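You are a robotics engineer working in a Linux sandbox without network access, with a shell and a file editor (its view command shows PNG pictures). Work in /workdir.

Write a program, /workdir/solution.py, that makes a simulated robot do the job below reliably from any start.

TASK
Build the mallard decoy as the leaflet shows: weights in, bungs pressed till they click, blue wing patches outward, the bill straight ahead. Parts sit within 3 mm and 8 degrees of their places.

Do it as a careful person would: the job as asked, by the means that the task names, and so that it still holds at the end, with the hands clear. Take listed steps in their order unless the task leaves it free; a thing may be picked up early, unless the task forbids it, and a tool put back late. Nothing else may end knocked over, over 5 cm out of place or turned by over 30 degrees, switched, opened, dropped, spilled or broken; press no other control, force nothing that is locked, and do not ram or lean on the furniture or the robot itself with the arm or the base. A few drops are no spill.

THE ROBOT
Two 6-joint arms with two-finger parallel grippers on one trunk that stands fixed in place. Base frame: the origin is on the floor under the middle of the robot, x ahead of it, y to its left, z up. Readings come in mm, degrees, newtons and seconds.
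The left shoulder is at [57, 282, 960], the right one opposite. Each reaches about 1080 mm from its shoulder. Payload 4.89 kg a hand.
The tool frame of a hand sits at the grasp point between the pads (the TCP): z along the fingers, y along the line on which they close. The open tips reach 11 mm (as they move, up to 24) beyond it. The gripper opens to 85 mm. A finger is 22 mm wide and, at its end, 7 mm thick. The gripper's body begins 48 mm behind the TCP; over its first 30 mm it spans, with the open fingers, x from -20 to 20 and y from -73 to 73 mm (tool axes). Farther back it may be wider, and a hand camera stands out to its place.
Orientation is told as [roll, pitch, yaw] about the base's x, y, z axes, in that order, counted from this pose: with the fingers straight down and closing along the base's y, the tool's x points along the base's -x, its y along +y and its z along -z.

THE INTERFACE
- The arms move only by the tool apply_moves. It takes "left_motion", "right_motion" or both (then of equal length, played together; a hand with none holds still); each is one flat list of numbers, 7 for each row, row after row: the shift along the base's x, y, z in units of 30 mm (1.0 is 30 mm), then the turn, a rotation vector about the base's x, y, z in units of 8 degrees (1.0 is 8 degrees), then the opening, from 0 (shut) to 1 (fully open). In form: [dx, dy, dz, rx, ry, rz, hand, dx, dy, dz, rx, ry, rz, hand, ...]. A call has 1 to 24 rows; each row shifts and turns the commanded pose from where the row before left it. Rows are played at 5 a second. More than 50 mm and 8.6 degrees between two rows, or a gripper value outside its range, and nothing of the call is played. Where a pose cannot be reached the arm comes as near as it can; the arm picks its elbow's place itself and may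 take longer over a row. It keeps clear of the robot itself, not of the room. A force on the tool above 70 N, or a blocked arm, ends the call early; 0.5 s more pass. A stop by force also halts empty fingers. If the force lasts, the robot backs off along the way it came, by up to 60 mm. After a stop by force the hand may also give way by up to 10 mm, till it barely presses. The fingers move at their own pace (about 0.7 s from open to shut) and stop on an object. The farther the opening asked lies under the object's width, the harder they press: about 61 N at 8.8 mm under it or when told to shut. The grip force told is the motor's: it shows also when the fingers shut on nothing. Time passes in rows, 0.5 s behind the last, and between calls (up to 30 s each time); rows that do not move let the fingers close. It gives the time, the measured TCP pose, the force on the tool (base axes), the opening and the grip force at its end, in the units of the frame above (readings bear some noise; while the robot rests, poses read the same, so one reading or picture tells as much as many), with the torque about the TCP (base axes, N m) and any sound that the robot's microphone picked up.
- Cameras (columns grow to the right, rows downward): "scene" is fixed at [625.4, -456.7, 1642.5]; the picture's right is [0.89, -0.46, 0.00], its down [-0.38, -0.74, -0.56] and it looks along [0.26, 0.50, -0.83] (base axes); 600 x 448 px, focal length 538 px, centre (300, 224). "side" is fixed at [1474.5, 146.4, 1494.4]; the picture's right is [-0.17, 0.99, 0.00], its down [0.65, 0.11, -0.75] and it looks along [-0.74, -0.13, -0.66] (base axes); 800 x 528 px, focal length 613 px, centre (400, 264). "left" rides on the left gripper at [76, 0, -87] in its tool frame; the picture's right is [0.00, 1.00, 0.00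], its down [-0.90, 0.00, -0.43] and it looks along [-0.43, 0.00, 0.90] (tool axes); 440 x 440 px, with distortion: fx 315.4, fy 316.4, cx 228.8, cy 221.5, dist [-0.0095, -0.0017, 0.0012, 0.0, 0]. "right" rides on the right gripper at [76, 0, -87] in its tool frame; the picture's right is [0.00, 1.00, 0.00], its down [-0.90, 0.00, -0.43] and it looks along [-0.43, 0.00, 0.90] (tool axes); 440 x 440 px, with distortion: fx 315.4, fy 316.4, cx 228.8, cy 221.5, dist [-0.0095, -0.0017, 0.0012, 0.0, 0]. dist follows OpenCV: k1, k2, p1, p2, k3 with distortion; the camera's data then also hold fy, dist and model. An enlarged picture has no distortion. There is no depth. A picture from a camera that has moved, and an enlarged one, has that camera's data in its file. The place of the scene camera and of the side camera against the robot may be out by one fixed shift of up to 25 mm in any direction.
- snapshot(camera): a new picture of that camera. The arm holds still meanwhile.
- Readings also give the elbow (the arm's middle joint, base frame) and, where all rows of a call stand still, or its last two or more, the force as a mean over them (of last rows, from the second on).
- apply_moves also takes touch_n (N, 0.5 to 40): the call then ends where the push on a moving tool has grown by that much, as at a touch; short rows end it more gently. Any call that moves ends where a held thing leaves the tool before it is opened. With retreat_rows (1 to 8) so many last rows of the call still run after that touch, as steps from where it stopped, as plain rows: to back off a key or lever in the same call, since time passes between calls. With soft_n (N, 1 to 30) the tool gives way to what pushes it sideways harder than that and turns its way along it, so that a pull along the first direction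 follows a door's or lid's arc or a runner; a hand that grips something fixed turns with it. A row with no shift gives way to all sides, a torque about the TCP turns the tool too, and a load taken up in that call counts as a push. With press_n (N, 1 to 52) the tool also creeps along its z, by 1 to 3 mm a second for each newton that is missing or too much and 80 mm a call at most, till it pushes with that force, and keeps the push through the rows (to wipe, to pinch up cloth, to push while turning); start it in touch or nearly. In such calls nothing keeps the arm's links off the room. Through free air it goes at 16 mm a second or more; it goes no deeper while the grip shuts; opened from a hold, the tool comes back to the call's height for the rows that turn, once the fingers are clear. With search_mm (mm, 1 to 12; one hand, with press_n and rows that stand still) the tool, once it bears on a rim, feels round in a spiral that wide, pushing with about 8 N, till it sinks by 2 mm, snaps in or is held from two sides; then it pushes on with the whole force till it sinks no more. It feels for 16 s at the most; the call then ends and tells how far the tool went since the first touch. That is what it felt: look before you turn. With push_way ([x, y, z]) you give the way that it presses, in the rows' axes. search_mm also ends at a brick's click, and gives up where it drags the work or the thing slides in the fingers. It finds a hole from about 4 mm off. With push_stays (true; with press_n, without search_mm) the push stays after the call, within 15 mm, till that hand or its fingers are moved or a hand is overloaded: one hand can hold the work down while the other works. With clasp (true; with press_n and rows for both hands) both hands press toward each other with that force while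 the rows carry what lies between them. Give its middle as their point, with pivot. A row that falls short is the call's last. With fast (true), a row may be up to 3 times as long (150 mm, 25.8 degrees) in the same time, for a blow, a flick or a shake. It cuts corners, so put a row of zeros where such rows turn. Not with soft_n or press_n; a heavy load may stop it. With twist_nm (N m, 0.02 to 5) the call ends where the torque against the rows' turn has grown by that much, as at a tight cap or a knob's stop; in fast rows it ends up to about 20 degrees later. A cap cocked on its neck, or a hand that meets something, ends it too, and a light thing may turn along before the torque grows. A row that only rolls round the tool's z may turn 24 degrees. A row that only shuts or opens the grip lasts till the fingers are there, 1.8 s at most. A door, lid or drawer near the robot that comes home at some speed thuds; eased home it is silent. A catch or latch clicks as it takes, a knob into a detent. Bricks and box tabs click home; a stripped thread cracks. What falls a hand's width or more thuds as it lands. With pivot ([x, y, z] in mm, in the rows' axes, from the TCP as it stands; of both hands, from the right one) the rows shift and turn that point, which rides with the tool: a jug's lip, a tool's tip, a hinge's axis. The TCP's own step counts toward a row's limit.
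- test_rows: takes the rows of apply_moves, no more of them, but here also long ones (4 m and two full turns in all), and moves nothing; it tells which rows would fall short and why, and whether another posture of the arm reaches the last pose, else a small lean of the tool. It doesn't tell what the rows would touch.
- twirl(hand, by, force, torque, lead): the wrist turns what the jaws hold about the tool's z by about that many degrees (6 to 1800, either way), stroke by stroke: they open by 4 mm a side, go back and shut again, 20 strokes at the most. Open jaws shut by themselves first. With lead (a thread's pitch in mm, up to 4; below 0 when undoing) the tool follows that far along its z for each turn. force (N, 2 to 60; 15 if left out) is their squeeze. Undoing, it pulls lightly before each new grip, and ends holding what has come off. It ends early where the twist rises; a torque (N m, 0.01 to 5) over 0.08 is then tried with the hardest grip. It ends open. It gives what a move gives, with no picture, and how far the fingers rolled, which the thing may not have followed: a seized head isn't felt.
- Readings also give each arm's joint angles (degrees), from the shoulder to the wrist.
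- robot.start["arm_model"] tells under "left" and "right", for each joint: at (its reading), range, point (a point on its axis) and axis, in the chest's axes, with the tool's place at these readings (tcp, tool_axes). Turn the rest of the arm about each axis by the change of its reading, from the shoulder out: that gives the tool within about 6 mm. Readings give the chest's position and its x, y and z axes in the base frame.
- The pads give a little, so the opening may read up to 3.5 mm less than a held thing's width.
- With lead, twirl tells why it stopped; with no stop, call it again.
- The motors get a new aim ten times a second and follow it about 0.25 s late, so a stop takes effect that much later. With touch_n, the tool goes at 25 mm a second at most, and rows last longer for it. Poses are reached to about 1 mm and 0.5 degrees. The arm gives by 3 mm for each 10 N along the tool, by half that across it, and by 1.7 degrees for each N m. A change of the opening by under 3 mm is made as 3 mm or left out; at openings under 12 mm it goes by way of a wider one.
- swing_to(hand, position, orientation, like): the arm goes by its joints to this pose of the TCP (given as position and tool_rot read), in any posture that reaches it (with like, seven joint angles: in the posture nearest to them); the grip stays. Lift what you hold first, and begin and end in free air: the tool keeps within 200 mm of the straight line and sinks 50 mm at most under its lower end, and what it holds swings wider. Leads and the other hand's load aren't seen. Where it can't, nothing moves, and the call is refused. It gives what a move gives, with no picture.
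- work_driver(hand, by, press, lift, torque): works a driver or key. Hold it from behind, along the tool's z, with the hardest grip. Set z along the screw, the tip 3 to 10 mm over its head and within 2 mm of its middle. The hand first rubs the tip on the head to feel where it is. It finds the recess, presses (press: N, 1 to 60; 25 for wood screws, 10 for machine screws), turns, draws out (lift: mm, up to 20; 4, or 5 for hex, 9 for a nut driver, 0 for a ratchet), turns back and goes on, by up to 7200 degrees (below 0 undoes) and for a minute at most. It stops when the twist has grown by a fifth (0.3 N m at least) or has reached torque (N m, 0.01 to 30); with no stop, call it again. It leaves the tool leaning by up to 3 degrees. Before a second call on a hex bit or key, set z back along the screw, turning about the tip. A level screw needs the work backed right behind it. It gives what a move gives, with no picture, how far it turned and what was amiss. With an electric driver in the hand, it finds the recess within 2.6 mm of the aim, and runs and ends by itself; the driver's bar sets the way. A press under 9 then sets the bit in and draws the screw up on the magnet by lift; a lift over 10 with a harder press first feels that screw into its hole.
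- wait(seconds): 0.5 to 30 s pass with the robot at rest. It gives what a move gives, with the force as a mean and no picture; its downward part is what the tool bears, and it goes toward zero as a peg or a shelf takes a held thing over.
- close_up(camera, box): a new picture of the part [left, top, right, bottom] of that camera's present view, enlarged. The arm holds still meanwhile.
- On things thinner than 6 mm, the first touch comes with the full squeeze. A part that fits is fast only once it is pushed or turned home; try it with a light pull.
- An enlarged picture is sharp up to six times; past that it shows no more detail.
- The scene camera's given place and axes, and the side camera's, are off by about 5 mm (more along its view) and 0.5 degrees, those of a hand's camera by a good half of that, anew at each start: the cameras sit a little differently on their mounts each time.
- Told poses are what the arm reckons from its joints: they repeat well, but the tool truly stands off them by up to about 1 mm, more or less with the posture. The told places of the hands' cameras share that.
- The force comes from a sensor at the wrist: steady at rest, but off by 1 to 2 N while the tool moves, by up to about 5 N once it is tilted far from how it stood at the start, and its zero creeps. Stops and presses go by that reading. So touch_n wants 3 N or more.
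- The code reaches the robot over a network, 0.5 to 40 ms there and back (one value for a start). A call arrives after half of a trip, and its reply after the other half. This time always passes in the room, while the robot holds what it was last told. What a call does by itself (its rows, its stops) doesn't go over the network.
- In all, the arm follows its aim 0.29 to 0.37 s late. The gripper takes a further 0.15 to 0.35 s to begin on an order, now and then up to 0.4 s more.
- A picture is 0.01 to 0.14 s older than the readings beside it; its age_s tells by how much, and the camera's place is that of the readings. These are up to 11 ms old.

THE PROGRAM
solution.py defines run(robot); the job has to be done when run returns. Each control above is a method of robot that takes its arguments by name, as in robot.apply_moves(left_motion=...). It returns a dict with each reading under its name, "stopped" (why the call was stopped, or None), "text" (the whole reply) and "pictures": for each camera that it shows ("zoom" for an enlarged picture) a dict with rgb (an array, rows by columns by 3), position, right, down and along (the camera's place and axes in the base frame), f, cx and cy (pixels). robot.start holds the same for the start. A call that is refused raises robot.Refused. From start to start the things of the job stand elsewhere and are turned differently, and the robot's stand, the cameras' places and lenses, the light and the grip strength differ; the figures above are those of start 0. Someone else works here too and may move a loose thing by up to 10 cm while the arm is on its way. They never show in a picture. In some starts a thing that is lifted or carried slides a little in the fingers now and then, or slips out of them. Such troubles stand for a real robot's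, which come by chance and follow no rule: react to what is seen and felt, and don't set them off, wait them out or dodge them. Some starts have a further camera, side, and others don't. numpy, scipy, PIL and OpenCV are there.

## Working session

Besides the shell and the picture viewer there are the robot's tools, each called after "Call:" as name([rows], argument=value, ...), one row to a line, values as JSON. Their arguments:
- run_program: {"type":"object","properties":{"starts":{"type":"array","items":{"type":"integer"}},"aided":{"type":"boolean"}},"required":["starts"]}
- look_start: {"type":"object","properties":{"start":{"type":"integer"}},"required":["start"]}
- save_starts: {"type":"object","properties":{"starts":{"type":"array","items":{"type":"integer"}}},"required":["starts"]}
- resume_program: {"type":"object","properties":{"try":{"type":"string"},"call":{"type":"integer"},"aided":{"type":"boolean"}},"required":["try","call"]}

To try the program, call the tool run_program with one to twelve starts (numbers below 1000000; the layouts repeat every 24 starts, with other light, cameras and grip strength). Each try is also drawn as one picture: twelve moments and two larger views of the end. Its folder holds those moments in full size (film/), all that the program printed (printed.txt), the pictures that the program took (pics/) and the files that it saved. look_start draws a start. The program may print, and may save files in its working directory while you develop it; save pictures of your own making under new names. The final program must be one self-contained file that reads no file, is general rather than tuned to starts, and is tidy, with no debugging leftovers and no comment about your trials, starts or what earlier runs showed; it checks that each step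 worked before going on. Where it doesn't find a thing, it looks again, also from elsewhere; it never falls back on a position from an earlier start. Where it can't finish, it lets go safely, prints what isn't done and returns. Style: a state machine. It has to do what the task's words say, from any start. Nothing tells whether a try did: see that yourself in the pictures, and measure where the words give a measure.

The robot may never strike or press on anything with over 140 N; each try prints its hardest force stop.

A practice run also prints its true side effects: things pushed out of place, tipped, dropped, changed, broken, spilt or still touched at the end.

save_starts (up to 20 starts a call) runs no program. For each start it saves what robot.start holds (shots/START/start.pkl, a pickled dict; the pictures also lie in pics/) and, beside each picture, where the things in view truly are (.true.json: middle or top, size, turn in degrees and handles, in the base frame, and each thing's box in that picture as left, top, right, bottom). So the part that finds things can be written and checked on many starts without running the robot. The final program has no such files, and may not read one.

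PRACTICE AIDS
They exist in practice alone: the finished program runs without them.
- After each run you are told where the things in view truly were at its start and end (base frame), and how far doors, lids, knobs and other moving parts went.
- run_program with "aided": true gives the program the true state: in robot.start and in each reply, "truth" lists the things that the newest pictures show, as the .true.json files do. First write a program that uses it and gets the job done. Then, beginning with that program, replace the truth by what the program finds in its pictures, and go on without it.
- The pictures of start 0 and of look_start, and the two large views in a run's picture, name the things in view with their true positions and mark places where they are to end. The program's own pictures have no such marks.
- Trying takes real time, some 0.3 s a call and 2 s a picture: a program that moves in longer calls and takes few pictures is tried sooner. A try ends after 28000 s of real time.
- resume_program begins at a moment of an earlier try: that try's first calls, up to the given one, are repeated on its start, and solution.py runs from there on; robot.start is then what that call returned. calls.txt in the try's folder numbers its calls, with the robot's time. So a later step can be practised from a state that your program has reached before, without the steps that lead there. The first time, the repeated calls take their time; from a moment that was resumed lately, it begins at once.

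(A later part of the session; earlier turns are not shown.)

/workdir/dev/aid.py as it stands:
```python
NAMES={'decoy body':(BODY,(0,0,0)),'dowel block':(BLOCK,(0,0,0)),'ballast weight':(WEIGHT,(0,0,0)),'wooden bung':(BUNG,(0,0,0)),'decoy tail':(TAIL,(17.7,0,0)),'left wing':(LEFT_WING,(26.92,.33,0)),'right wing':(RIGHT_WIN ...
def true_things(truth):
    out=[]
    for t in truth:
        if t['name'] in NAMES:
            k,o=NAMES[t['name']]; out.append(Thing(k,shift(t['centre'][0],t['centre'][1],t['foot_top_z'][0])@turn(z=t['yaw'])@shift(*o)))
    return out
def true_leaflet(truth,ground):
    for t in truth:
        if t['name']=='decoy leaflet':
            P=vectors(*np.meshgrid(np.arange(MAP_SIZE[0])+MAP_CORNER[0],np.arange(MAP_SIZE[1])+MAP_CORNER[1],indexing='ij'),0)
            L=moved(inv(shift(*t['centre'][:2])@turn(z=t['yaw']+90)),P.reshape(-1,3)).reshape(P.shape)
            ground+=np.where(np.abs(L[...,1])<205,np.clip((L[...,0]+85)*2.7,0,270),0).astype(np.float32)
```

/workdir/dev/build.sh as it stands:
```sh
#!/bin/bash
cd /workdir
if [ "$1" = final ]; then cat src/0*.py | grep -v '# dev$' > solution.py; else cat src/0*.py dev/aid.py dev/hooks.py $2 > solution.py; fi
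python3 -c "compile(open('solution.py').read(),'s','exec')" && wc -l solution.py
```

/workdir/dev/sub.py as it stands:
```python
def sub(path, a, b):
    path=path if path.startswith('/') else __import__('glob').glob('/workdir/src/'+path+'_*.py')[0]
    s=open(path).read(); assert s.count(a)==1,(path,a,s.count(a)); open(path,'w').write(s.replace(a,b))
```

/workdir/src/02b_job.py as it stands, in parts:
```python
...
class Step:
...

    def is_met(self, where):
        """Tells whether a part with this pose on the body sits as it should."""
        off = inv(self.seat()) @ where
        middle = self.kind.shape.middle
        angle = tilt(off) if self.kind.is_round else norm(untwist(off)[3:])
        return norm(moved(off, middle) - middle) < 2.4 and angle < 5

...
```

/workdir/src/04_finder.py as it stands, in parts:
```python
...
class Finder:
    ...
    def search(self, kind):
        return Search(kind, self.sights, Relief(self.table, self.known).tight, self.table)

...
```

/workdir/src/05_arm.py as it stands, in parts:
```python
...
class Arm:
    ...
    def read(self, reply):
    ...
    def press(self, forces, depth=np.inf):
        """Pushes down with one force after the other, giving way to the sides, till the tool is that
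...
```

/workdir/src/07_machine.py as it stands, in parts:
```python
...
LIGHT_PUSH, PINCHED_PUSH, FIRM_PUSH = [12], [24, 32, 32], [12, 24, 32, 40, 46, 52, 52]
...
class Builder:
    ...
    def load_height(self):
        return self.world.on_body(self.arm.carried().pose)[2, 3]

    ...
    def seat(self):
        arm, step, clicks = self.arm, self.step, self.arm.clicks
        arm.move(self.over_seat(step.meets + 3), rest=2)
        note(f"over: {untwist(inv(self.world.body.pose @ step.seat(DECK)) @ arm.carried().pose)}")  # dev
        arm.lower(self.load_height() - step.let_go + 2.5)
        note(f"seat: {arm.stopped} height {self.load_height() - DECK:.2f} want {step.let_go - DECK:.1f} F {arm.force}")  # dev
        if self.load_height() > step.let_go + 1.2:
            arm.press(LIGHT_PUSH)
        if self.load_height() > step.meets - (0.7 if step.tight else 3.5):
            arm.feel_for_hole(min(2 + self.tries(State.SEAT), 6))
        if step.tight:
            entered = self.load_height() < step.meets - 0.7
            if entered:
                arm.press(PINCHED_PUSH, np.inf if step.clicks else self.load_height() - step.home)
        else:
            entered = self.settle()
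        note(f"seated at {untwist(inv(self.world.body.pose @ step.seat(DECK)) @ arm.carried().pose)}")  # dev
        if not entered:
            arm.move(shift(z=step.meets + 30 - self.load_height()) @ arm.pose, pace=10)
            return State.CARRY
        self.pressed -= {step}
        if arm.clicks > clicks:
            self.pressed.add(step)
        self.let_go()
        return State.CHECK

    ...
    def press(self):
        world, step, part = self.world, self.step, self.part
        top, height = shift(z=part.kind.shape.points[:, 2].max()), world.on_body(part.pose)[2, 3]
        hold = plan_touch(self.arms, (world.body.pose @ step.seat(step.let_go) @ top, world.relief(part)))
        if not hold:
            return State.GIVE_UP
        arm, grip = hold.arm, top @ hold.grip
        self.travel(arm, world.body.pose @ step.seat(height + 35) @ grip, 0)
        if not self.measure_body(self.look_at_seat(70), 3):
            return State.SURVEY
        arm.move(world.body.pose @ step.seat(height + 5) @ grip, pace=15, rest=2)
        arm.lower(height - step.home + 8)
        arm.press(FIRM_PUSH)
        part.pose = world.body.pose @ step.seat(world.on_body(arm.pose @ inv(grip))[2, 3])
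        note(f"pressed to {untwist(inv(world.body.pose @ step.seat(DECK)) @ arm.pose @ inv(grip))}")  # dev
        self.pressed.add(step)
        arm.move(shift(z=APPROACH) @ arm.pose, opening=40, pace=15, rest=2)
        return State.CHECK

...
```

Call:
run_program(starts=[117,139,102,103,104,105,106,107,108,109,110,111])

```text
start 117: the program ran to its end; ended at 517 s after 265 calls; force stops 0; side effects: none; picture: runs/027_start117/film.png
truly, at the start (base frame, mm): decoy body middle [883.0, 112.0, 775.0], turned 115.0 degrees; ballast weight middle [647.0, -10.0, 755.0], turned -27.0 degrees; left wing middle [751.0, -224.0, 754.0], turned -59.0 degrees; ballast weight middle [708.0, 340.0, 755.0], turned 35.0 degrees; right wing middle [1100.0, -224.0, 754.0], turned -111.0 degrees; decoy tail middle [961.0, 317.0, 756.0], turned -180.0 degrees; neck dowel middle [706.0, -96.0, 771.0], turned -99.0 degrees; neck ring middle [703.0, 85.0, 744.0], turned 82.0 degrees; decoy head middle [899.0, -132.0, 772.0], turned 89.0 degrees; wooden bung middle [647.0, 98.0, 749.0], turned 159.0 degrees; wooden bung middle [717.0, 269.0, 749.0], turned -50.0 degrees; dowel block middle [706.0, -96.0, 750.0], turned -99.0 degrees
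truly, at the end (base frame, mm): decoy body middle [884.0, 112.0, 775.0], turned 115.0 degrees; ballast weight middle [905.0, 139.0, 775.0], turned -11.0 degrees; left wing middle [860.0, 89.0, 814.0], turned 115.0 degrees; ballast weight middle [849.0, 112.0, 775.0], turned -74.0 degrees; right wing middle [917.0, 115.0, 814.0], turned 115.0 degrees; decoy tail middle [932.0, 10.0, 816.0], turned 115.0 degrees; neck dowel middle [846.0, 191.0, 804.0], turned 69.0 degrees; neck ring middle [846.0, 191.0, 805.0], turned 150.0 degrees; decoy head middle [834.0, 218.0, 842.0], turned 115.0 degrees; wooden bung middle [905.0, 139.0, 802.0], turned -69.0 degrees; wooden bung middle [849.0, 113.0, 802.0], turned 110.0 degrees
The decoy is built.
 CALIBRATE SURVEY |weight: ok ok |bung: ok ok |tail: pick ALIGN CARRY put |left: ok |right: pick SET_DOWN ok |dowel: ok |ring: ok |head: pick SET_DOWN ok INSPECT FINISH

start 139: the program ran to its end; ended at 774 s after 382 calls; force stops 0; side effects: none; picture: runs/027_start139/film.png
truly, at the start (base frame, mm): decoy body middle [874.0, 9.0, 775.0], turned -90.0 degrees; ballast weight middle [716.0, 254.0, 755.0], turned -122.0 degrees; left wing middle [694.0, -233.0, 754.0], turned 15.0 degrees; ballast weight middle [646.0, -60.0, 755.0], turned -59.0 degrees; right wing middle [781.0, -353.0, 754.0], turned 14.0 degrees; decoy tail middle [907.0, 253.0, 756.0], turned -125.0 degrees; neck dowel middle [705.0, -129.0, 771.0], turned -98.0 degrees; neck ring middle [1010.0, -45.0, 744.0], turned -137.0 degrees; decoy head middle [1040.0, -206.0, 772.0], turned 110.0 degrees; wooden bung middle [723.0, 74.0, 749.0], turned 19.0 degrees; wooden bung middle [670.0, 5.0, 749.0], turned -99.0 degrees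; dowel block middle [705.0, -129.0, 750.0], turned -98.0 degrees
truly, at the end (base frame, mm): decoy body middle [874.0, 9.0, 775.0], turned -90.0 degrees; ballast weight middle [843.0, -7.0, 775.0], turned 163.0 degrees; left wing middle [905.0, 20.0, 814.0], turned -91.0 degrees; ballast weight middle [905.0, -7.0, 775.0], turned 180.0 degrees; right wing middle [843.0, 20.0, 814.0], turned -90.0 degrees; decoy tail middle [875.0, 120.0, 816.0], turned -90.0 degrees; neck dowel middle [874.0, -78.0, 804.0], turned -77.0 degrees; neck ring middle [874.0, -79.0, 805.0], turned 136.0 degrees; decoy head middle [874.0, -108.0, 842.0], turned -90.0 degrees; wooden bung middle [843.0, -7.0, 802.0], turned -63.0 degrees; wooden bung middle [905.0, -7.0, 802.0], turned -90.0 degrees
The decoy is built.
 CALIBRATE SURVEY |weight: pick <slip> <thud> RECOVER SURVEY PEER EXAMINE ok ok PEER |bung: ok ok |tail: pick <slip> RECOVER SURVEY EXAMINE pick HAND_OVER CARRY ALIGN CARRY ALIGN SEAT CARRY put |left: pick ALIGN CARRY SET_DOWN ok |right: ok |dowel: ok |ring: ok |head: pick SET_DOWN ok INSPECT FINISH

start 102: the program ran to its end; ended at 504 s after 260 calls; force stops 0; side effects: none; picture: runs/027_start102/film.png
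truly, at the start (base frame, mm): decoy body middle [906.0, 92.0, 775.0], turned 92.0 degrees; ballast weight middle [753.0, 366.0, 755.0], turned -61.0 degrees; left wing middle [713.0, -280.0, 754.0], turned 80.0 degrees; ballast weight middle [830.0, 326.0, 755.0], turned 23.0 degrees; right wing middle [809.0, -283.0, 754.0], turned -83.0 degrees; decoy tail middle [730.0, 94.0, 756.0], turned 60.0 degrees; neck dowel middle [778.0, -132.0, 771.0], turned -83.0 degrees; neck ring middle [665.0, 299.0, 744.0], turned 151.0 degrees; decoy head middle [947.0, -214.0, 772.0], turned -21.0 degrees; wooden bung middle [786.0, 235.0, 749.0], turned -67.0 degrees; wooden bung middle [951.0, 283.0, 749.0], turned 92.0 degrees; dowel block middle [778.0, -132.0, 750.0], turned -83.0 degrees
truly, at the end (base frame, mm): decoy body middle [904.0, 92.0, 775.0], turned 92.0 degrees; ballast weight middle [874.0, 106.0, 775.0], turned -65.0 degrees; left wing middle [874.0, 79.0, 814.0], turned 92.0 degrees; ballast weight middle [935.0, 108.0, 775.0], turned 115.0 degrees; right wing middle [936.0, 81.0, 814.0], turned 92.0 degrees; decoy tail middle [908.0, -21.0, 816.0], turned 92.0 degrees; neck dowel middle [902.0, 179.0, 804.0], turned -133.0 degrees; neck ring middle [903.0, 179.0, 805.0], turned 81.0 degrees; decoy head middle [901.0, 209.0, 842.0], turned 92.0 degrees; wooden bung middle [873.0, 106.0, 802.0], turned 150.0 degrees; wooden bung middle [935.0, 108.0, 802.0], turned 116.0 degrees
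The decoy is built.
 CALIBRATE SURVEY |weight: ok ok |bung: ok ok |tail: ok |left: ok |right: pick SET_DOWN ok |dowel: ok |ring: ok |head: pick SET_DOWN ok INSPECT FINISH

start 103: the program ran to its end; ended at 547 s after 285 calls; force stops 0; side effects: none; picture: runs/027_start103/film.png
truly, at the start (base frame, mm): decoy body middle [867.0, 93.0, 775.0], turned -89.0 degrees; ballast weight middle [689.0, 209.0, 755.0], turned 5.0 degrees; left wing middle [722.0, -186.0, 754.0], turned 142.0 degrees; ballast weight middle [760.0, 72.0, 755.0], turned -179.0 degrees; right wing middle [763.0, -337.0, 754.0], turned 59.0 degrees; decoy tail middle [998.0, 28.0, 756.0], turned -44.0 degrees; neck dowel middle [699.0, -35.0, 771.0], turned -120.0 degrees; neck ring middle [903.0, 329.0, 744.0], turned 15.0 degrees; decoy head middle [975.0, -111.0, 772.0], turned -148.0 degrees; wooden bung middle [887.0, 459.0, 749.0], turned 146.0 degrees; wooden bung middle [793.0, 338.0, 749.0], turned 36.0 degrees; dowel block middle [699.0, -35.0, 750.0], turned -120.0 degrees
truly, at the end (base frame, mm): decoy body middle [865.0, 93.0, 775.0], turned -90.0 degrees; ballast weight middle [897.0, 78.0, 775.0], turned 72.0 degrees; left wing middle [896.0, 105.0, 814.0], turned -90.0 degrees; ballast weight middle [835.0, 77.0, 775.0], turned 122.0 degrees; right wing middle [835.0, 104.0, 814.0], turned -90.0 degrees; decoy tail middle [865.0, 205.0, 816.0], turned -90.0 degrees; neck dowel middle [866.0, 6.0, 804.0], turned -60.0 degrees; neck ring middle [866.0, 5.0, 805.0], turned -4.0 degrees; decoy head middle [866.0, -24.0, 842.0], turned -90.0 degrees; wooden bung middle [835.0, 77.0, 802.0], turned -163.0 degrees; wooden bung middle [897.0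, 78.0, 802.0], turned 26.0 degrees
The decoy is built.
 CALIBRATE SURVEY |weight: ok ok |bung: ok ok PRESS CHECK |tail: ok |left: FETCH GRASP <slip> RECOVER SURVEY EXAMINE ok |right: ok |dowel: ok |ring: ok |head: ok INSPECT FINISH

start 104: the program ran to its end; ended at 484 s after 247 calls; force stops 0; side effects: none; picture: runs/027_start104/film.png
truly, at the start (base frame, mm): decoy body middle [858.0, 80.0, 775.0], turned 81.0 degrees; ballast weight middle [1006.0, 439.0, 755.0], turned -142.0 degrees; left wing middle [755.0, -332.0, 754.0], turned 45.0 degrees; ballast weight middle [844.0, 263.0, 755.0], turned 12.0 degrees; right wing middle [763.0, -166.0, 754.0], turned -139.0 degrees; decoy tail middle [746.0, 309.0, 756.0], turned -147.0 degrees; neck dowel middle [694.0, -23.0, 771.0], turned -87.0 degrees; neck ring middle [708.0, 56.0, 744.0], turned 110.0 degrees; decoy head middle [938.0, -142.0, 772.0], turned -33.0 degrees; wooden bung middle [874.0, 450.0, 749.0], turned -44.0 degrees; wooden bung middle [1001.0, 164.0, 749.0], turned -69.0 degrees; dowel block middle [694.0, -23.0, 750.0], turned -87.0 degrees
truly, at the end (base frame, mm): decoy body middle [858.0, 79.0, 775.0], turned 81.0 degrees; ballast weight middle [891.0, 90.0, 775.0], turned 134.0 degrees; left wing middle [826.0, 72.0, 814.0], turned 81.0 degrees; ballast weight middle [830.0, 99.0, 775.0], turned 175.0 degrees; right wing middle [887.0, 62.0, 814.0], turned 81.0 degrees; decoy tail middle [841.0, -31.0, 816.0], turned 81.0 degrees; neck dowel middle [873.0, 166.0, 804.0], turned 21.0 degrees; neck ring middle [873.0, 166.0, 805.0], turned 115.0 degrees; decoy head middle [877.0, 195.0, 842.0], turned 81.0 degrees; wooden bung middle [830.0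, 100.0, 802.0], turned 32.0 degrees; wooden bung middle [891.0, 90.0, 802.0], turned -74.0 degrees
The decoy is built.
 CALIBRATE SURVEY |weight: ok ok |bung: ok ok |tail: ok |left: ok |right: ok |dowel: ok |ring: ok |head: pick SET_DOWN ok INSPECT FINISH

start 105: the program ran to its end; ended at 648 s after 315 calls; force stops 0; side effects: none; picture: runs/027_start105/film.png
truly, at the start (base frame, mm): decoy body middle [850.0, -76.0, 775.0], turned 81.0 degrees; ballast weight middle [640.0, 52.0, 755.0], turned -110.0 degrees; left wing middle [722.0, -396.0, 754.0], turned 92.0 degrees; ballast weight middle [972.0, 170.0, 755.0], turned 4.0 degrees; right wing middle [800.0, -399.0, 754.0], turned -104.0 degrees; decoy tail middle [741.0, 241.0, 756.0], turned 168.0 degrees; neck dowel middle [696.0, -216.0, 771.0], turned -104.0 degrees; neck ring middle [869.0, 178.0, 744.0], turned 140.0 degrees; decoy head middle [683.0, -73.0, 772.0], turned -165.0 degrees; wooden bung middle [681.0, 144.0, 749.0], turned 176.0 degrees; wooden bung middle [933.0, 244.0, 749.0], turned 14.0 degrees; dowel block middle [696.0, -216.0, 750.0], turned -104.0 degrees
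truly, at the end (base frame, mm): decoy body middle [850.0, -76.0, 775.0], turned 81.0 degrees; ballast weight middle [822.0, -55.0, 775.0], turned 33.0 degrees; left wing middle [818.0, -83.0, 814.0], turned 81.0 degrees; ballast weight middle [883.0, -66.0, 775.0], turned -14.0 degrees; right wing middle [879.0, -92.0, 814.0], turned 81.0 degrees; decoy tail middle [832.0, -187.0, 816.0], turned 81.0 degrees; neck dowel middle [864.0, 10.0, 804.0], turned -58.0 degrees; neck ring middle [864.0, 10.0, 805.0], turned 70.0 degrees; decoy head middle [869.0, 39.0, 842.0], turned 81.0 degrees; wooden bung middle [822.0, -56.0, 802.0], turned -34.0 degrees; wooden bung middle [883.0, -66.0, 802.0], turned 36.0 degrees
The decoy is built.
 CALIBRATE SURVEY |weight: ok ok |bung: ok ok |tail: ok |left: pick <slip> RECOVER SURVEY EXAMINE pick HAND_OVER CARRY SET_DOWN ok |right: ok |dowel: ok |ring: ok |head: ok INSPECT FINISH

start 106: the program ran to its end; ended at 451 s after 241 calls; force stops 0; side effects: none; picture: runs/027_start106/film.png
truly, at the start (base frame, mm): decoy body middle [921.0, 4.0, 775.0], turned 89.0 degrees; ballast weight middle [689.0, 231.0, 755.0], turned -167.0 degrees; left wing middle [803.0, -349.0, 754.0], turned 25.0 degrees; ballast weight middle [745.0, 422.0, 755.0], turned -124.0 degrees; right wing middle [798.0, -203.0, 754.0], turned -90.0 degrees; decoy tail middle [918.0, 268.0, 756.0], turned 101.0 degrees; neck dowel middle [718.0, -93.0, 771.0], turned -96.0 degrees; neck ring middle [665.0, 59.0, 744.0], turned 60.0 degrees; decoy head middle [768.0, 75.0, 772.0], turned 153.0 degrees; wooden bung middle [704.0, 187.0, 749.0], turned 52.0 degrees; wooden bung middle [882.0, 422.0, 749.0], turned -159.0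 degrees; dowel block middle [718.0, -93.0, 750.0], turned -96.0 degrees
truly, at the end (base frame, mm): decoy body middle [921.0, 4.0, 775.0], turned 89.0 degrees; ballast weight middle [890.0, 20.0, 775.0], turned -103.0 degrees; left wing middle [890.0, -7.0, 814.0], turned 89.0 degrees; ballast weight middle [953.0, 19.0, 775.0], turned -132.0 degrees; right wing middle [952.0, -8.0, 814.0], turned 89.0 degrees; decoy tail middle [919.0, -108.0, 816.0], turned 89.0 degrees; neck dowel middle [924.0, 91.0, 804.0], turned 132.0 degrees; neck ring middle [924.0, 91.0, 805.0], turned 125.0 degrees; decoy head middle [924.0, 121.0, 842.0], turned 89.0 degrees; wooden bung middle [891.0, 20.0, 802.0], turned 7.0 degrees; wooden bung middle [953.0, 19.0, 802.0], turned -135.0 degrees
The decoy is built.
 CALIBRATE SURVEY |weight: ok ok |bung: ok ok |tail: pick SET_DOWN ok |left: ok |right: ok |dowel: ok |ring: ok |head: ok INSPECT FINISH

start 107: the program ran to its end; ended at 488 s after 251 calls; force stops 0; side effects: none; picture: runs/027_start107/film.png
truly, at the start (base frame, mm): decoy body middle [852.0, 61.0, 775.0], turned 4.0 degrees; ballast weight middle [947.0, 269.0, 755.0], turned -135.0 degrees; left wing middle [699.0, -240.0, 754.0], turned -35.0 degrees; ballast weight middle [720.0, 346.0, 755.0], turned 5.0 degrees; right wing middle [919.0, -249.0, 754.0], turned -83.0 degrees; decoy tail middle [905.0, 405.0, 756.0], turned 88.0 degrees; neck dowel middle [719.0, -75.0, 771.0], turned -105.0 degrees; neck ring middle [800.0, 354.0, 744.0], turned 32.0 degrees; decoy head middle [989.0, -98.0, 772.0], turned 76.0 degrees; wooden bung middle [783.0, 461.0, 749.0], turned -29.0 degrees; wooden bung middle [776.0, 269.0,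 749.0], turned 82.0 degrees; dowel block middle [719.0, -75.0, 750.0], turned -105.0 degrees
truly, at the end (base frame, mm): decoy body middle [852.0, 61.0, 775.0], turned 4.0 degrees; ballast weight middle [870.0, 32.0, 775.0], turned -144.0 degrees; left wing middle [838.0, 92.0, 814.0], turned 5.0 degrees; ballast weight middle [865.0, 93.0, 775.0], turned 105.0 degrees; right wing middle [843.0, 30.0, 814.0], turned 4.0 degrees; decoy tail middle [741.0, 53.0, 816.0], turned 4.0 degrees; neck dowel middle [939.0, 68.0, 804.0], turned -147.0 degrees; neck ring middle [939.0, 68.0, 805.0], turned -134.0 degrees; decoy head middle [969.0, 71.0, 842.0], turned 4.0 degrees; wooden bung middle [870.0, 32.0, 802.0], turned 23.0 degrees; wooden bung middle [865.0, 93.0, 802.0], turned -35.0 degrees
The decoy is built.
 CALIBRATE SURVEY |weight: ok ok |bung: ok ok |tail: ok |left: ok |right: ok |dowel: ok PRESS CHECK |ring: ok |head: ok INSPECT FINISH

start 108: the program ran to its end; ended at 484 s after 250 calls; force stops 0; side effects: none; picture: runs/027_start108/film.png
truly, at the start (base frame, mm): decoy body middle [915.0, 104.0, 775.0], turned -114.0 degrees; ballast weight middle [647.0, 108.0, 755.0], turned 0.0 degrees; left wing middle [675.0, -299.0, 754.0], turned 129.0 degrees; ballast weight middle [709.0, 256.0, 755.0], turned 48.0 degrees; right wing middle [832.0, -299.0, 754.0], turned 86.0 degrees; decoy tail middle [716.0, 102.0, 756.0], turned -152.0 degrees; neck dowel middle [686.0, -32.0, 771.0], turned -87.0 degrees; neck ring middle [917.0, 368.0, 744.0], turned -6.0 degrees; decoy head middle [988.0, -152.0, 772.0], turned -3.0 degrees; wooden bung middle [797.0, 334.0, 749.0], turned 93.0 degrees; wooden bung middle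 [669.0, 318.0, 749.0], turned -56.0 degrees; dowel block middle [686.0, -32.0, 750.0], turned -87.0 degrees
truly, at the end (base frame, mm): decoy body middle [915.0, 104.0, 775.0], turned -114.0 degrees; ballast weight middle [937.0, 77.0, 775.0], turned -54.0 degrees; left wing middle [948.0, 102.0, 814.0], turned -114.0 degrees; ballast weight middle [880.0, 103.0, 775.0], turned 153.0 degrees; right wing middle [891.0, 127.0, 814.0], turned -114.0 degrees; decoy tail middle [961.0, 206.0, 816.0], turned -114.0 degrees; neck dowel middle [879.0, 25.0, 804.0], turned 35.0 degrees; neck ring middle [879.0, 24.0, 805.0], turned -92.0 degrees; decoy head middle [866.0, -2.0, 842.0], turned -115.0 degrees; wooden bung middle [936.0, 77.0, 802.0], turned 69.0 degrees; wooden bung middle [880.0, 103.0, 802.0], turned 30.0 degrees
The decoy is built.
 CALIBRATE SURVEY |weight: ok ok |bung: ok ok |tail: ok |left: ok |right: ok |dowel: ok |ring: ok |head: pick SET_DOWN ok INSPECT FINISH

start 109: the program ran to its end; ended at 625 s after 316 calls; force stops 0; side effects: none; picture: runs/027_start109/film.png
truly, at the start (base frame, mm): decoy body middle [936.0, 62.0, 775.0], turned -104.0 degrees; ballast weight middle [731.0, 426.0, 755.0], turned 73.0 degrees; left wing middle [703.0, -84.0, 754.0], turned -171.0 degrees; ballast weight middle [760.0, 296.0, 755.0], turned -159.0 degrees; right wing middle [745.0, -341.0, 754.0], turned 18.0 degrees; decoy tail middle [888.0, 348.0, 756.0], turned -177.0 degrees; neck dowel middle [743.0, 20.0, 771.0], turned -109.0 degrees; neck ring middle [701.0, 358.0, 744.0], turned -44.0 degrees; decoy head middle [860.0, -211.0, 772.0], turned -55.0 degrees; wooden bung middle [895.0, 279.0, 749.0], turned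 -47.0 degrees; wooden bung middle [683.0, 295.0, 749.0], turned -162.0 degrees; dowel block middle [743.0, 20.0, 750.0], turned -109.0 degrees
truly, at the end (base frame, mm): decoy body middle [935.0, 63.0, 775.0], turned -103.0 degrees; ballast weight middle [901.0, 55.0, 775.0], turned 174.0 degrees; left wing middle [968.0, 67.0, 814.0], turned -104.0 degrees; ballast weight middle [962.0, 40.0, 775.0], turned -109.0 degrees; right wing middle [908.0, 81.0, 814.0], turned -103.0 degrees; decoy tail middle [962.0, 172.0, 816.0], turned -104.0 degrees; neck dowel middle [915.0, -22.0, 804.0], turned -104.0 degrees; neck ring middle [916.0, -23.0, 805.0], turned -178.0 degrees; decoy head middle [909.0, -52.0, 842.0], turned -103.0 degrees; wooden bung middle [962.0, 40.0, 802.0], turned 33.0 degrees; wooden bung middle [902.0, 55.0, 802.0], turned -168.0 degrees
The decoy is built.
 CALIBRATE SURVEY |weight: ok ok |bung: ok ok |tail: ok |left: ok |right: pick <slip> <thud> RECOVER SURVEY EXAMINE ok |dowel: ok |ring: pick <slip> <thud> RECOVER SURVEY EXAMINE ok |head: ok INSPECT FINISH

start 110: the program ran to its end; ended at 600 s after 294 calls; force stops 1, the hardest at 70 N; side effects: none; picture: runs/027_start110/film.png
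truly, at the start (base frame, mm): decoy body middle [827.0, 32.0, 775.0], turned -168.0 degrees; ballast weight middle [801.0, 414.0, 755.0], turned 14.0 degrees; left wing middle [744.0, -417.0, 754.0], turned 16.0 degrees; ballast weight middle [1015.0, 166.0, 755.0], turned 150.0 degrees; right wing middle [892.0, -390.0, 754.0], turned 137.0 degrees; decoy tail middle [786.0, 292.0, 756.0], turned -65.0 degrees; neck dowel middle [841.0, -253.0, 771.0], turned -65.0 degrees; neck ring middle [893.0, 272.0, 744.0], turned -17.0 degrees; decoy head middle [971.0, -235.0, 772.0], turned -52.0 degrees; wooden bung middle [1020.0, 103.0, 749.0], turned -175.0 degrees; wooden bung middle [712.0, 234.0, 749.0], turned -25.0 degrees
truly, at the end (base frame, mm): decoy body middle [827.0, 32.0, 775.0], turned -168.0 degrees; ballast weight middle [819.0, -1.0, 775.0], turned 164.0 degrees; left wing middle [845.0, 4.0, 814.0], turned -168.0 degrees; ballast weight middle [805.0, 59.0, 775.0], turned -104.0 degrees; right wing middle [833.0, 65.0, 814.0], turned -168.0 degrees; decoy tail middle [937.0, 56.0, 816.0], turned -168.0 degrees; neck dowel middle [742.0, 13.0, 804.0], turned 177.0 degrees; neck ring middle [742.0, 14.0, 806.0], turned 142.0 degrees; decoy head middle [712.0, 7.0, 842.0], turned -167.0 degrees; wooden bung middle [806.0, 59.0, 802.0], turned -117.0 degrees; wooden bung middle [818.0, -2.0, 802.0], turned -151.0 degrees
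The decoy is built.
 CALIBRATE SURVEY |weight: ok ok |bung: ok ok PRESS <stopped in row 4 (left hand): the force on the tool passed its limit at > CHECK |tail: ok |left: ok |right: ok |dowel: ok |ring: pick <slip> <thud> RECOVER SURVEY EXAMINE ok |head: pick ALIGN SEAT <stopped in row 4 (right hand): it sank and bears again, or is held from > CHECK INSPECT FINISH

start 111: the program ran to its end; ended at 488 s after 261 calls; force stops 0; side effects: none; picture: runs/027_start111/film.png
truly, at the start (base frame, mm): decoy body middle [928.0, 102.0, 775.0], turned 104.0 degrees; ballast weight middle [1085.0, 237.0, 755.0], turned -3.0 degrees; left wing middle [759.0, -291.0, 754.0], turned -138.0 degrees; ballast weight middle [794.0, 245.0, 755.0], turned -160.0 degrees; right wing middle [921.0, -124.0, 754.0], turned 159.0 degrees; decoy tail middle [950.0, 331.0, 756.0], turned -92.0 degrees; neck dowel middle [750.0, -134.0, 771.0], turned -66.0 degrees; neck ring middle [732.0, 356.0, 744.0], turned -152.0 degrees; decoy head middle [902.0, -222.0, 772.0], turned 10.0 degrees; wooden bung middle [768.0, 120.0, 749.0], turned -2.0 degrees; wooden bung middle [723.0, -36.0, 749.0], turned -77.0 degrees; dowel block middle [750.0, -134.0, 750.0], turned -66.0 degrees
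truly, at the end (base frame, mm): decoy body middle [927.0, 102.0, 775.0], turned 104.0 degrees; ballast weight middle [954.0, 125.0, 775.0], turned 47.0 degrees; left wing middle [900.0, 84.0, 814.0], turned 105.0 degrees; ballast weight middle [894.0, 109.0, 775.0], turned -178.0 degrees; right wing middle [960.0, 98.0, 814.0], turned 104.0 degrees; decoy tail middle [955.0, -6.0, 816.0], turned 104.0 degrees; neck dowel middle [906.0, 187.0, 804.0], turned 102.0 degrees; neck ring middle [906.0, 187.0, 805.0], turned 20.0 degrees; decoy head middle [898.0, 216.0, 842.0], turned 104.0 degrees; wooden bung middle [953.0, 125.0, 802.0], turned -8.0 degrees; wooden bung middle [893.0, 109.0, 802.0], turned -73.0 degrees
The decoy is built.
 CALIBRATE SURVEY |weight: ok ok |bung: ok ok |tail: ok |left: pick SET_DOWN ok |right: ok |dowel: ok |ring: ok |head: pick SET_DOWN ok INSPECT FINISH
```

```bash
cd /workdir && grep -n -B22 -A12 "passed its limit" runs/027_start110/log.txt | cut -c1-260; echo; grep -h -A12 "== PRESS" runs/027_start103/log.txt runs/027_start107/log.txt | cut -c1-200; cat runs/027_start110/printed.txt | head -5
```

```text
138-    load 0.5: 0.89 n 256 [ 0.08  0.04 -0.07 -0.22  0.08  0.16]
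139-    #37 load
140-    #38 body 1: 0.94 n 192 [-0.03  0.09 -0.11 -0.   -0.   -0.03] z 739.6
141-    align off 0.50 0.22
142-== SEAT bung   [call 105 t 198.2 cpu 18]
143-    over: [  -0.67    0.21    3.61   -0.29   -0.09 -150.11]
144-    seat: stopped in row 5 (left hand): the force on the tool changed by as much as was asked; the commanded pose now lies on the row's line, as far along as the tool got height -1.27 want -9.0 F [ 0.7  0.5 -1.3]
145-    press 12: F [ 0.   1.4 12.4] z 833.4 above floor inf None
146-    press 24: F [ 0.2  1.1 22.4] z 832.1 above floor inf None
147-    press 32: F [ 1.   0.3 30.3] z 829.9 above floor inf None
148-    press 32: F [ 0.4  0.9 32.9] z 829.9 above floor inf None
149-    seated at [  -0.36    0.42   -5.88   -0.52    0.23 -149.94]
150-== CHECK bung   [call 115 t 217.2 cpu 18]
151-    #39 body 1.5: 0.87 n 587 [-0.36  0.12  0.19 -0.   -0.   -0.02] z 739.8
152-    #40 seated: 0.87 n 212 [ 0.02  0.06  3.99 -0.93  1.01  0.  ]
153-== PLAN bung   [call 116 t 217.2 cpu 18]
154-== PRESS bung   [call 116 t 217.2 cpu 18]
155-    #41 body 3: 0.89 n 497 [ 0.13  0.06 -0.25 -0.   -0.   -0.09] z 739.5
156-    press 12: F [-0.9 -0.4 10.9] z 838.8 above floor inf None
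157-    press 24: F [-0.1  0.9 25.2] z 838.5 above floor inf None
158-    press 32: F [ 1.  -0.2 32.1] z 838.4 above floor inf None
159-    press 40: F [-0.7  0.8 39.3] z 838.3 above floor inf None
160:      !! stopped: stopped in row 4 (left hand): the force on the tool passed its limit at 70 N (the readings are from after the stop); the commanded pose is now the measured one
161-      ~~ heard: snap
162:    press 46: F [-2.   1.5  4.3] z 834.9 above floor inf stopped in row 4 (left hand): the force on the tool passed its limit at 70 N (the readings are from after the stop); the commanded pose is now the measured one
163-    pressed to [-1.04 -0.06 -9.17  0.37  0.56  0.04]
164-== CHECK bung   [call 127 t 237.0 cpu 18]
165-    #42 body 1.5: 0.91 n 504 [ 0.14 -0.06  0.27 -0.   -0.    0.01] z 739.8
166-    #43 seated: 0.83 n 206 [ 0.26  0.11  0.37 -0.19 -0.11  0.  ]
167-== PLAN bung   [call 128 t 237.0 cpu 19]
168-== PLAN bung   [call 128 t 237.0 cpu 19]
169-    plan left Errand.SEAT cost 1.4 part [794.19 276.03 739.71   0.     0.   -64.72] grip [  0.13   0.    24.55  23.49  -0.   178.46]
170-== FETCH tail   [call 128 t 237.0 cpu 20]
171-    #44 fetch: 0.98 n 175 [-0.37 -0.37 -0.02 -0.    0.01 -0.3 ]
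172-== GRASP tail   [call 130 t 243.9 cpu 20]
173-    at grasp: off [-0.84 -0.7  -0.47 -0.   -0.09 -0.01] force [ 0.  -0.6  0.6] None
174-    shut: 49.5 of 49.7 force [-0.9 -0.5  3.6] [-0.78 -0.75 -0.79 -0.   -0.09 -0.01]

== PRESS bung   [call 115 t 198.6 cpu 19]
    #42 body 3: 0.93 n 497 [-0.05  0.42  0.11 -0.   -0.   -0.07] z 739.4
    press 12: F [ 0.  -0.9 11.7] z 837.9 above floor inf None
    press 24: F [ 0.   0.3 23. ] z 837.7 above floor inf None
    press 32: F [ 0.  -0.3 30.9] z 837.6 above floor inf None
    press 40: F [-1.8  0.4 39.9] z 837.3 above floor inf None
      ~~ heard: snap
    press 46: F [ 0.  -1.5 45.4] z 833.6 above floor inf None
    press 52: F [-2.9 -0.4 52.6] z 833.6 above floor inf None
    pressed to [-1.01 -1.37 -9.78 -0.22 -0.01  0.08]
== CHECK bung   [call 127 t 220.2 cpu 19]
    #43 body 1.5: 0.92 n 496 [ 0.08 -0.33 -0.08 -0.   -0.   -0.04] z 739.3
    #44 seated: 0.85 n 204 [ 0.1   0.05  0.1   0.03 -0.21 -0.  ]
--
== PRESS dowel   [call 193 t 364.7 cpu 26]
    #77 body 3: 0.78 n 170 [-0.01 -0.05  0.02  0.   -0.   -0.07] z 740.1
    press 12: F [-2.6  0.4 12.1] z 859.1 above floor inf None
    press 24: F [-0.3 -0.7 24.6] z 858.8 above floor inf None
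    press 32: F [-1.   0.2 27.7] z 854.0 above floor inf None
    press 40: F [ 0.   0.  39.5] z 853.8 above floor inf None
    press 46: F [ 0.  -0.9 46.2] z 853.6 above floor inf None
    press 52: F [ 0.1 -1.1 51.9] z 853.5 above floor inf None
    press 52: F [-1.4  0.9 51.7] z 853.5 above floor inf None
    pressed to [ -6.66   3.12 -22.17   1.48   3.53  -0.15]
== CHECK dowel   [call 206 t 387.5 cpu 26]
    #78 body 1.5: 0.85 n 161 [-0.01 -0.01  0.04  0.    0.    0.01] z 740.1
    #79 seated: 0.87 n 110 [-0.24  0.37 -0.06 -0.39 -0.64  0.  ]
The decoy is built.
 CALIBRATE SURVEY |weight: ok ok |bung: ok ok PRESS <stopped in row 4 (left hand): the force on the tool passed its limit at > CHECK |tail: ok |left: ok |right: ok |dowel: ok |ring: pick <slip> <thud> RECOVER SURVEY EXAMINE ok |head: pick ALIGN SEAT <stopped in row 4 (right hand): it sank and bears again, or is held from > CHECK INSPECT FINISH
```

View /workdir/runs/027_start110/film.png

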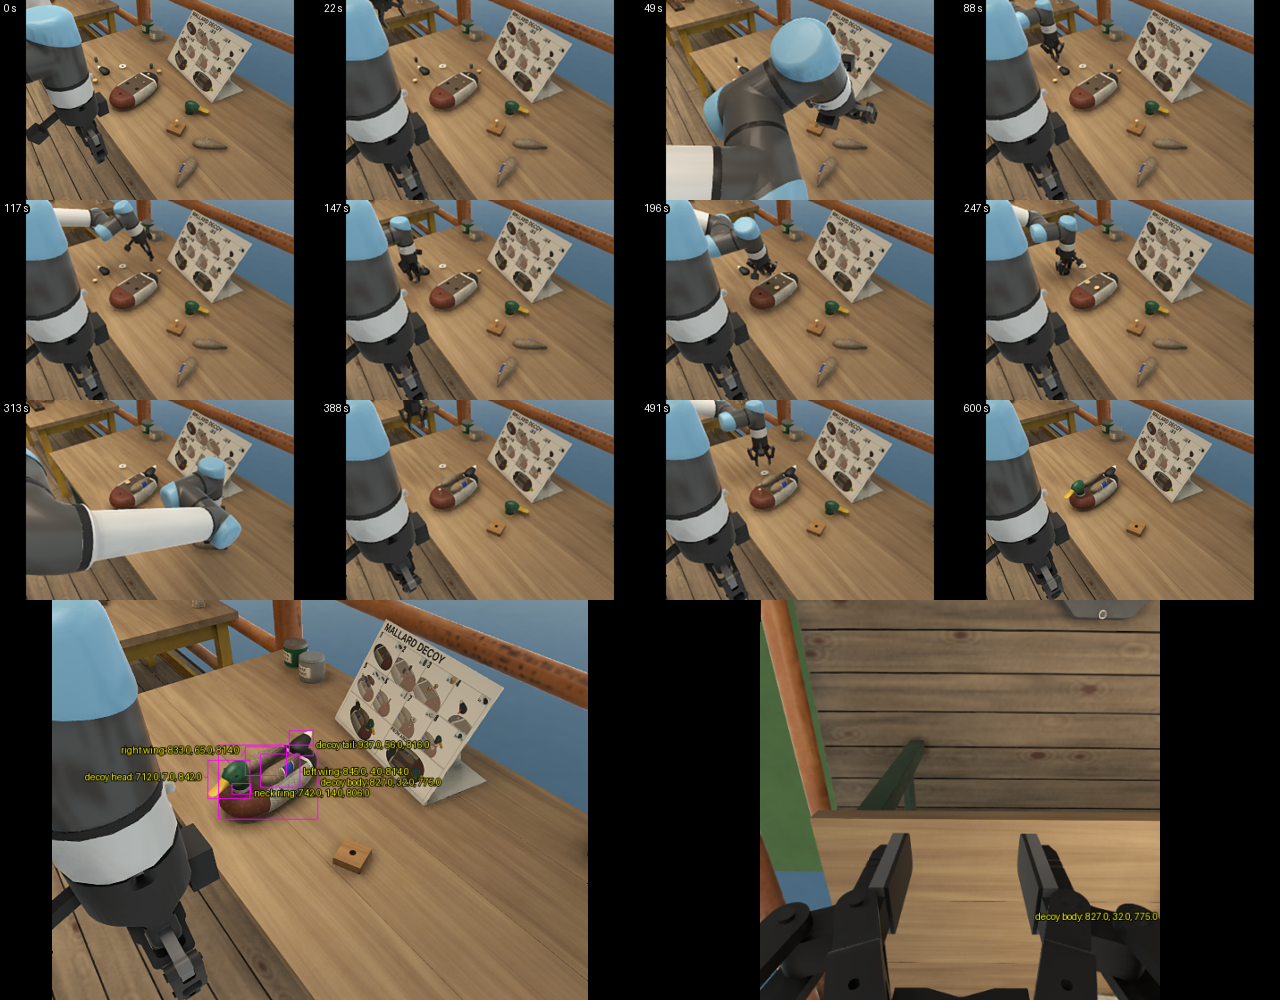

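```bash
cd /workdir && cat > /tmp/p.py <<'EOF'
exec(open('/workdir/dev/sub.py').read())
sub('02b', '''    def is_met(self, where):''', '''    def depth_left(self, height):
        """How far a part at this height has to be pressed; one that clicks goes on till it does."""
        return np.inf if self.clicks else height - self.home

    def is_met(self, where):''')
sub('07', '''arm.press(PINCHED_PUSH, np.inf if step.clicks else self.load_height() - step.home)''', '''arm.press(PINCHED_PUSH, step.depth_left(self.load_height()))''')
sub('07', '''        arm.press(FIRM_PUSH)
''', '''        arm.press(FIRM_PUSH, step.depth_left(height))
''')
EOF
python3 /tmp/p.py; grep -n "def paint" -B3 -A10 src/02_shapes.py | head -90; for r in runs/027_start* runs/023_start*; do python3 - "$r" <<'EOF'
import sys,re
r=sys.argv[1]
for l in open(r+'/log.txt'):
    m=re.search(r'fetch: ([\d.]+) n (\d+) \[(.*)\]',l)
    if m:
        v=[float(x) for x in m.group(3).split()]
        if float(m.group(1))<0.7 or max(map(abs,v[:3]))>4: print(r,l.strip())
EOF
done
```

```text
168-        y = np.linspace(-half, half, 13)
169-        lines.append(vectors(x + bow * (y / 49) ** 2, y, DECK))
170-
171:    def paint(x, y, z):
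172-        return np.select([z > DECK + 1, x > 58, x < -87, x < -77, np.abs(y) > 49],
173-                         [PALE_WOOD, RED, BLACK, WHITE, WHITE], DARK_BROWN)
174-
175-    return Shape([hull] + pegs, lines, paint, 0.3, 3, [(np.r_[at, DECK], 8.3) for at in BORES])
176-
177-
178-def wing_shape(side):
179-    """The left wing for side 1, the right one for side -1."""
180-    cos, sin = around(64)
181-    x = 65 * cos
--
199-    lines.append(np.array([bar(at)[-1] for at in np.linspace(-53.11, -13.86, 7)]))
200-    lines += [circle(12.6, 0), circle(4.6, 0, -50, -4)]
201-
202:    def paint(x, y, z):
203-        outside = (y * side < patch_border(x)) | (x < -53.1) | (x > -13.9)
204-        socket = (z < 0.1) & (np.hypot(x, y) < 13)
205-        return np.select([socket, outside, (x < -49.8) | (x > -17.4)], [UNKNOWN, BROWN, WHITE], BLUE)
206-
207-    return Shape([solid * (1, side, 1)], [line * (1, side, 1) for line in lines], paint, slack=0.6)
208-
209-
210-def tail_shape():
211-    rows = [(0, 17.45, -17.55, 24), (6, 17.35, -20.2, 24.95), (12, 17.55, -28.35, 24.45),
212-            (18, 15.2, -39, 21.95), (23, 6.6, -45.35, 17.7), (27, -3.55, -51.65, 12.45),
--
216-    border = vectors(-34.94 + 2 * cos ** 2, 14.26 * sin, 22.18 + 9 * cos)
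217-    socket = closed(prism([(0, -6, 6, -6, 6)])[0])
218-
219:    def paint(x, y, z):
220-        return np.select([(z < 0.1) & (np.hypot(x, y) < 8), x < -34], [UNKNOWN, WHITE], BLACK)
221-
222-    return Shape([loft(smooth(rows))], [border, socket], paint, 0.9)
223-
224-
225-def head_shape():
226-    skull = [(10, 13.5, -15.1, 15.05), (17, 23.3, -17.6, 17.85), (25, 34.2, -21.4, 21.4),
227-             (33, 40.2, -22.9, 22.2), (42, 40.4, -22.9, 21.3), (51, 35.2, -20.95, 17.95),
228-             (58, 25.85, -15.85, 12.95), (62, 16.4, -8.35, 7), (63.7, 7.6, 0.1, 0.3)]
229-    bill = [(36, 34.15, 11.25, 10.45), (47, 30.85, 11.1, 8.05), (58, 26.6, 11.5, 5),
--
262-
263-
264-def leaflet_shape():
265:    def paint(x, y, z):
266-        return np.where((x < 0.52 * z - 94) & (z < 130), WHITE, UNKNOWN)
267-
268-    return Shape([prism([(0, -95, 96, -210, 210), (265, 41, 44, -210, 210)])], (), paint, spacing=4)
269-
270-
271-def finger_tip(opening):
272-    """How far the finger tips reach beyond the TCP."""
273-    shut = 1 - opening / 85
274-    return np.sqrt(57.15 ** 2 - (opening / 2 - 5.34) ** 2) - 31.99 - 0.51 * shut + 0.12 * shut ** 2
275-
runs/023_start113 #43 fetch: 0.00 n 215 [-0.61 -0.7   0.01 -0.    0.    0.06]
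runs/023_start23 #97 fetch: 0.01 n 442 [ 1.81  0.3   0.2  -0.   -0.   -0.  ]
runs/023_start98 #94 fetch: 0.91 n 250 [ 5.42 -1.98  0.12  0.02  0.04  0.  ]
```

```bash
cd /workdir && dev/build.sh dev && cat > dev/verify.py <<'EOF'
# verify.py : reads "truly, at the end" lines on stdin; prints worst offsets on the body
import sys,re,numpy as np
WANT={'ballast weight':[(15.3,31,0),(15.3,-31,0)],'wooden bung':[(15.3,31,27),(15.3,-31,27)],'left wing':[(-11.7,31,39)],'right wing':[(-11.7,-31,39)],
      'decoy tail':[(-111.7,0,41)],'neck dowel':[(87.3,0,29)],'neck ring':[(87.3,0,30.3)],'decoy head':[(117.3,0,67)]}
for l in sys.stdin:
    T=[(n.strip(),np.array(eval(p)),float(a)) for n,p,a in re.findall(r'([a-z ]+) middle (\[.*?\]), turned (-?[\d.]+)',l)]
    if not T: continue
    _,b,h=[t for t in T if t[0]=='decoy body'][0]; c,s=np.cos(np.radians(h)),np.sin(np.radians(h)); R=np.array([[c,s,0],[-s,c,0],[0,0,1]])
    d=[(min(np.linalg.norm(R@(p-b)-w) for w in WANT[n]),n) for n,p,a in T if n in WANT]
    an=[abs((a-h+180)%360-180) for n,p,a in T if n in('left wing','right wing','decoy tail','decoy head')]
    print(len(d),'parts; worst %.1f mm %s; worst turn %.0f'%(*max(d),max(an)))
EOF
```

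```text
2390 solution.py
```

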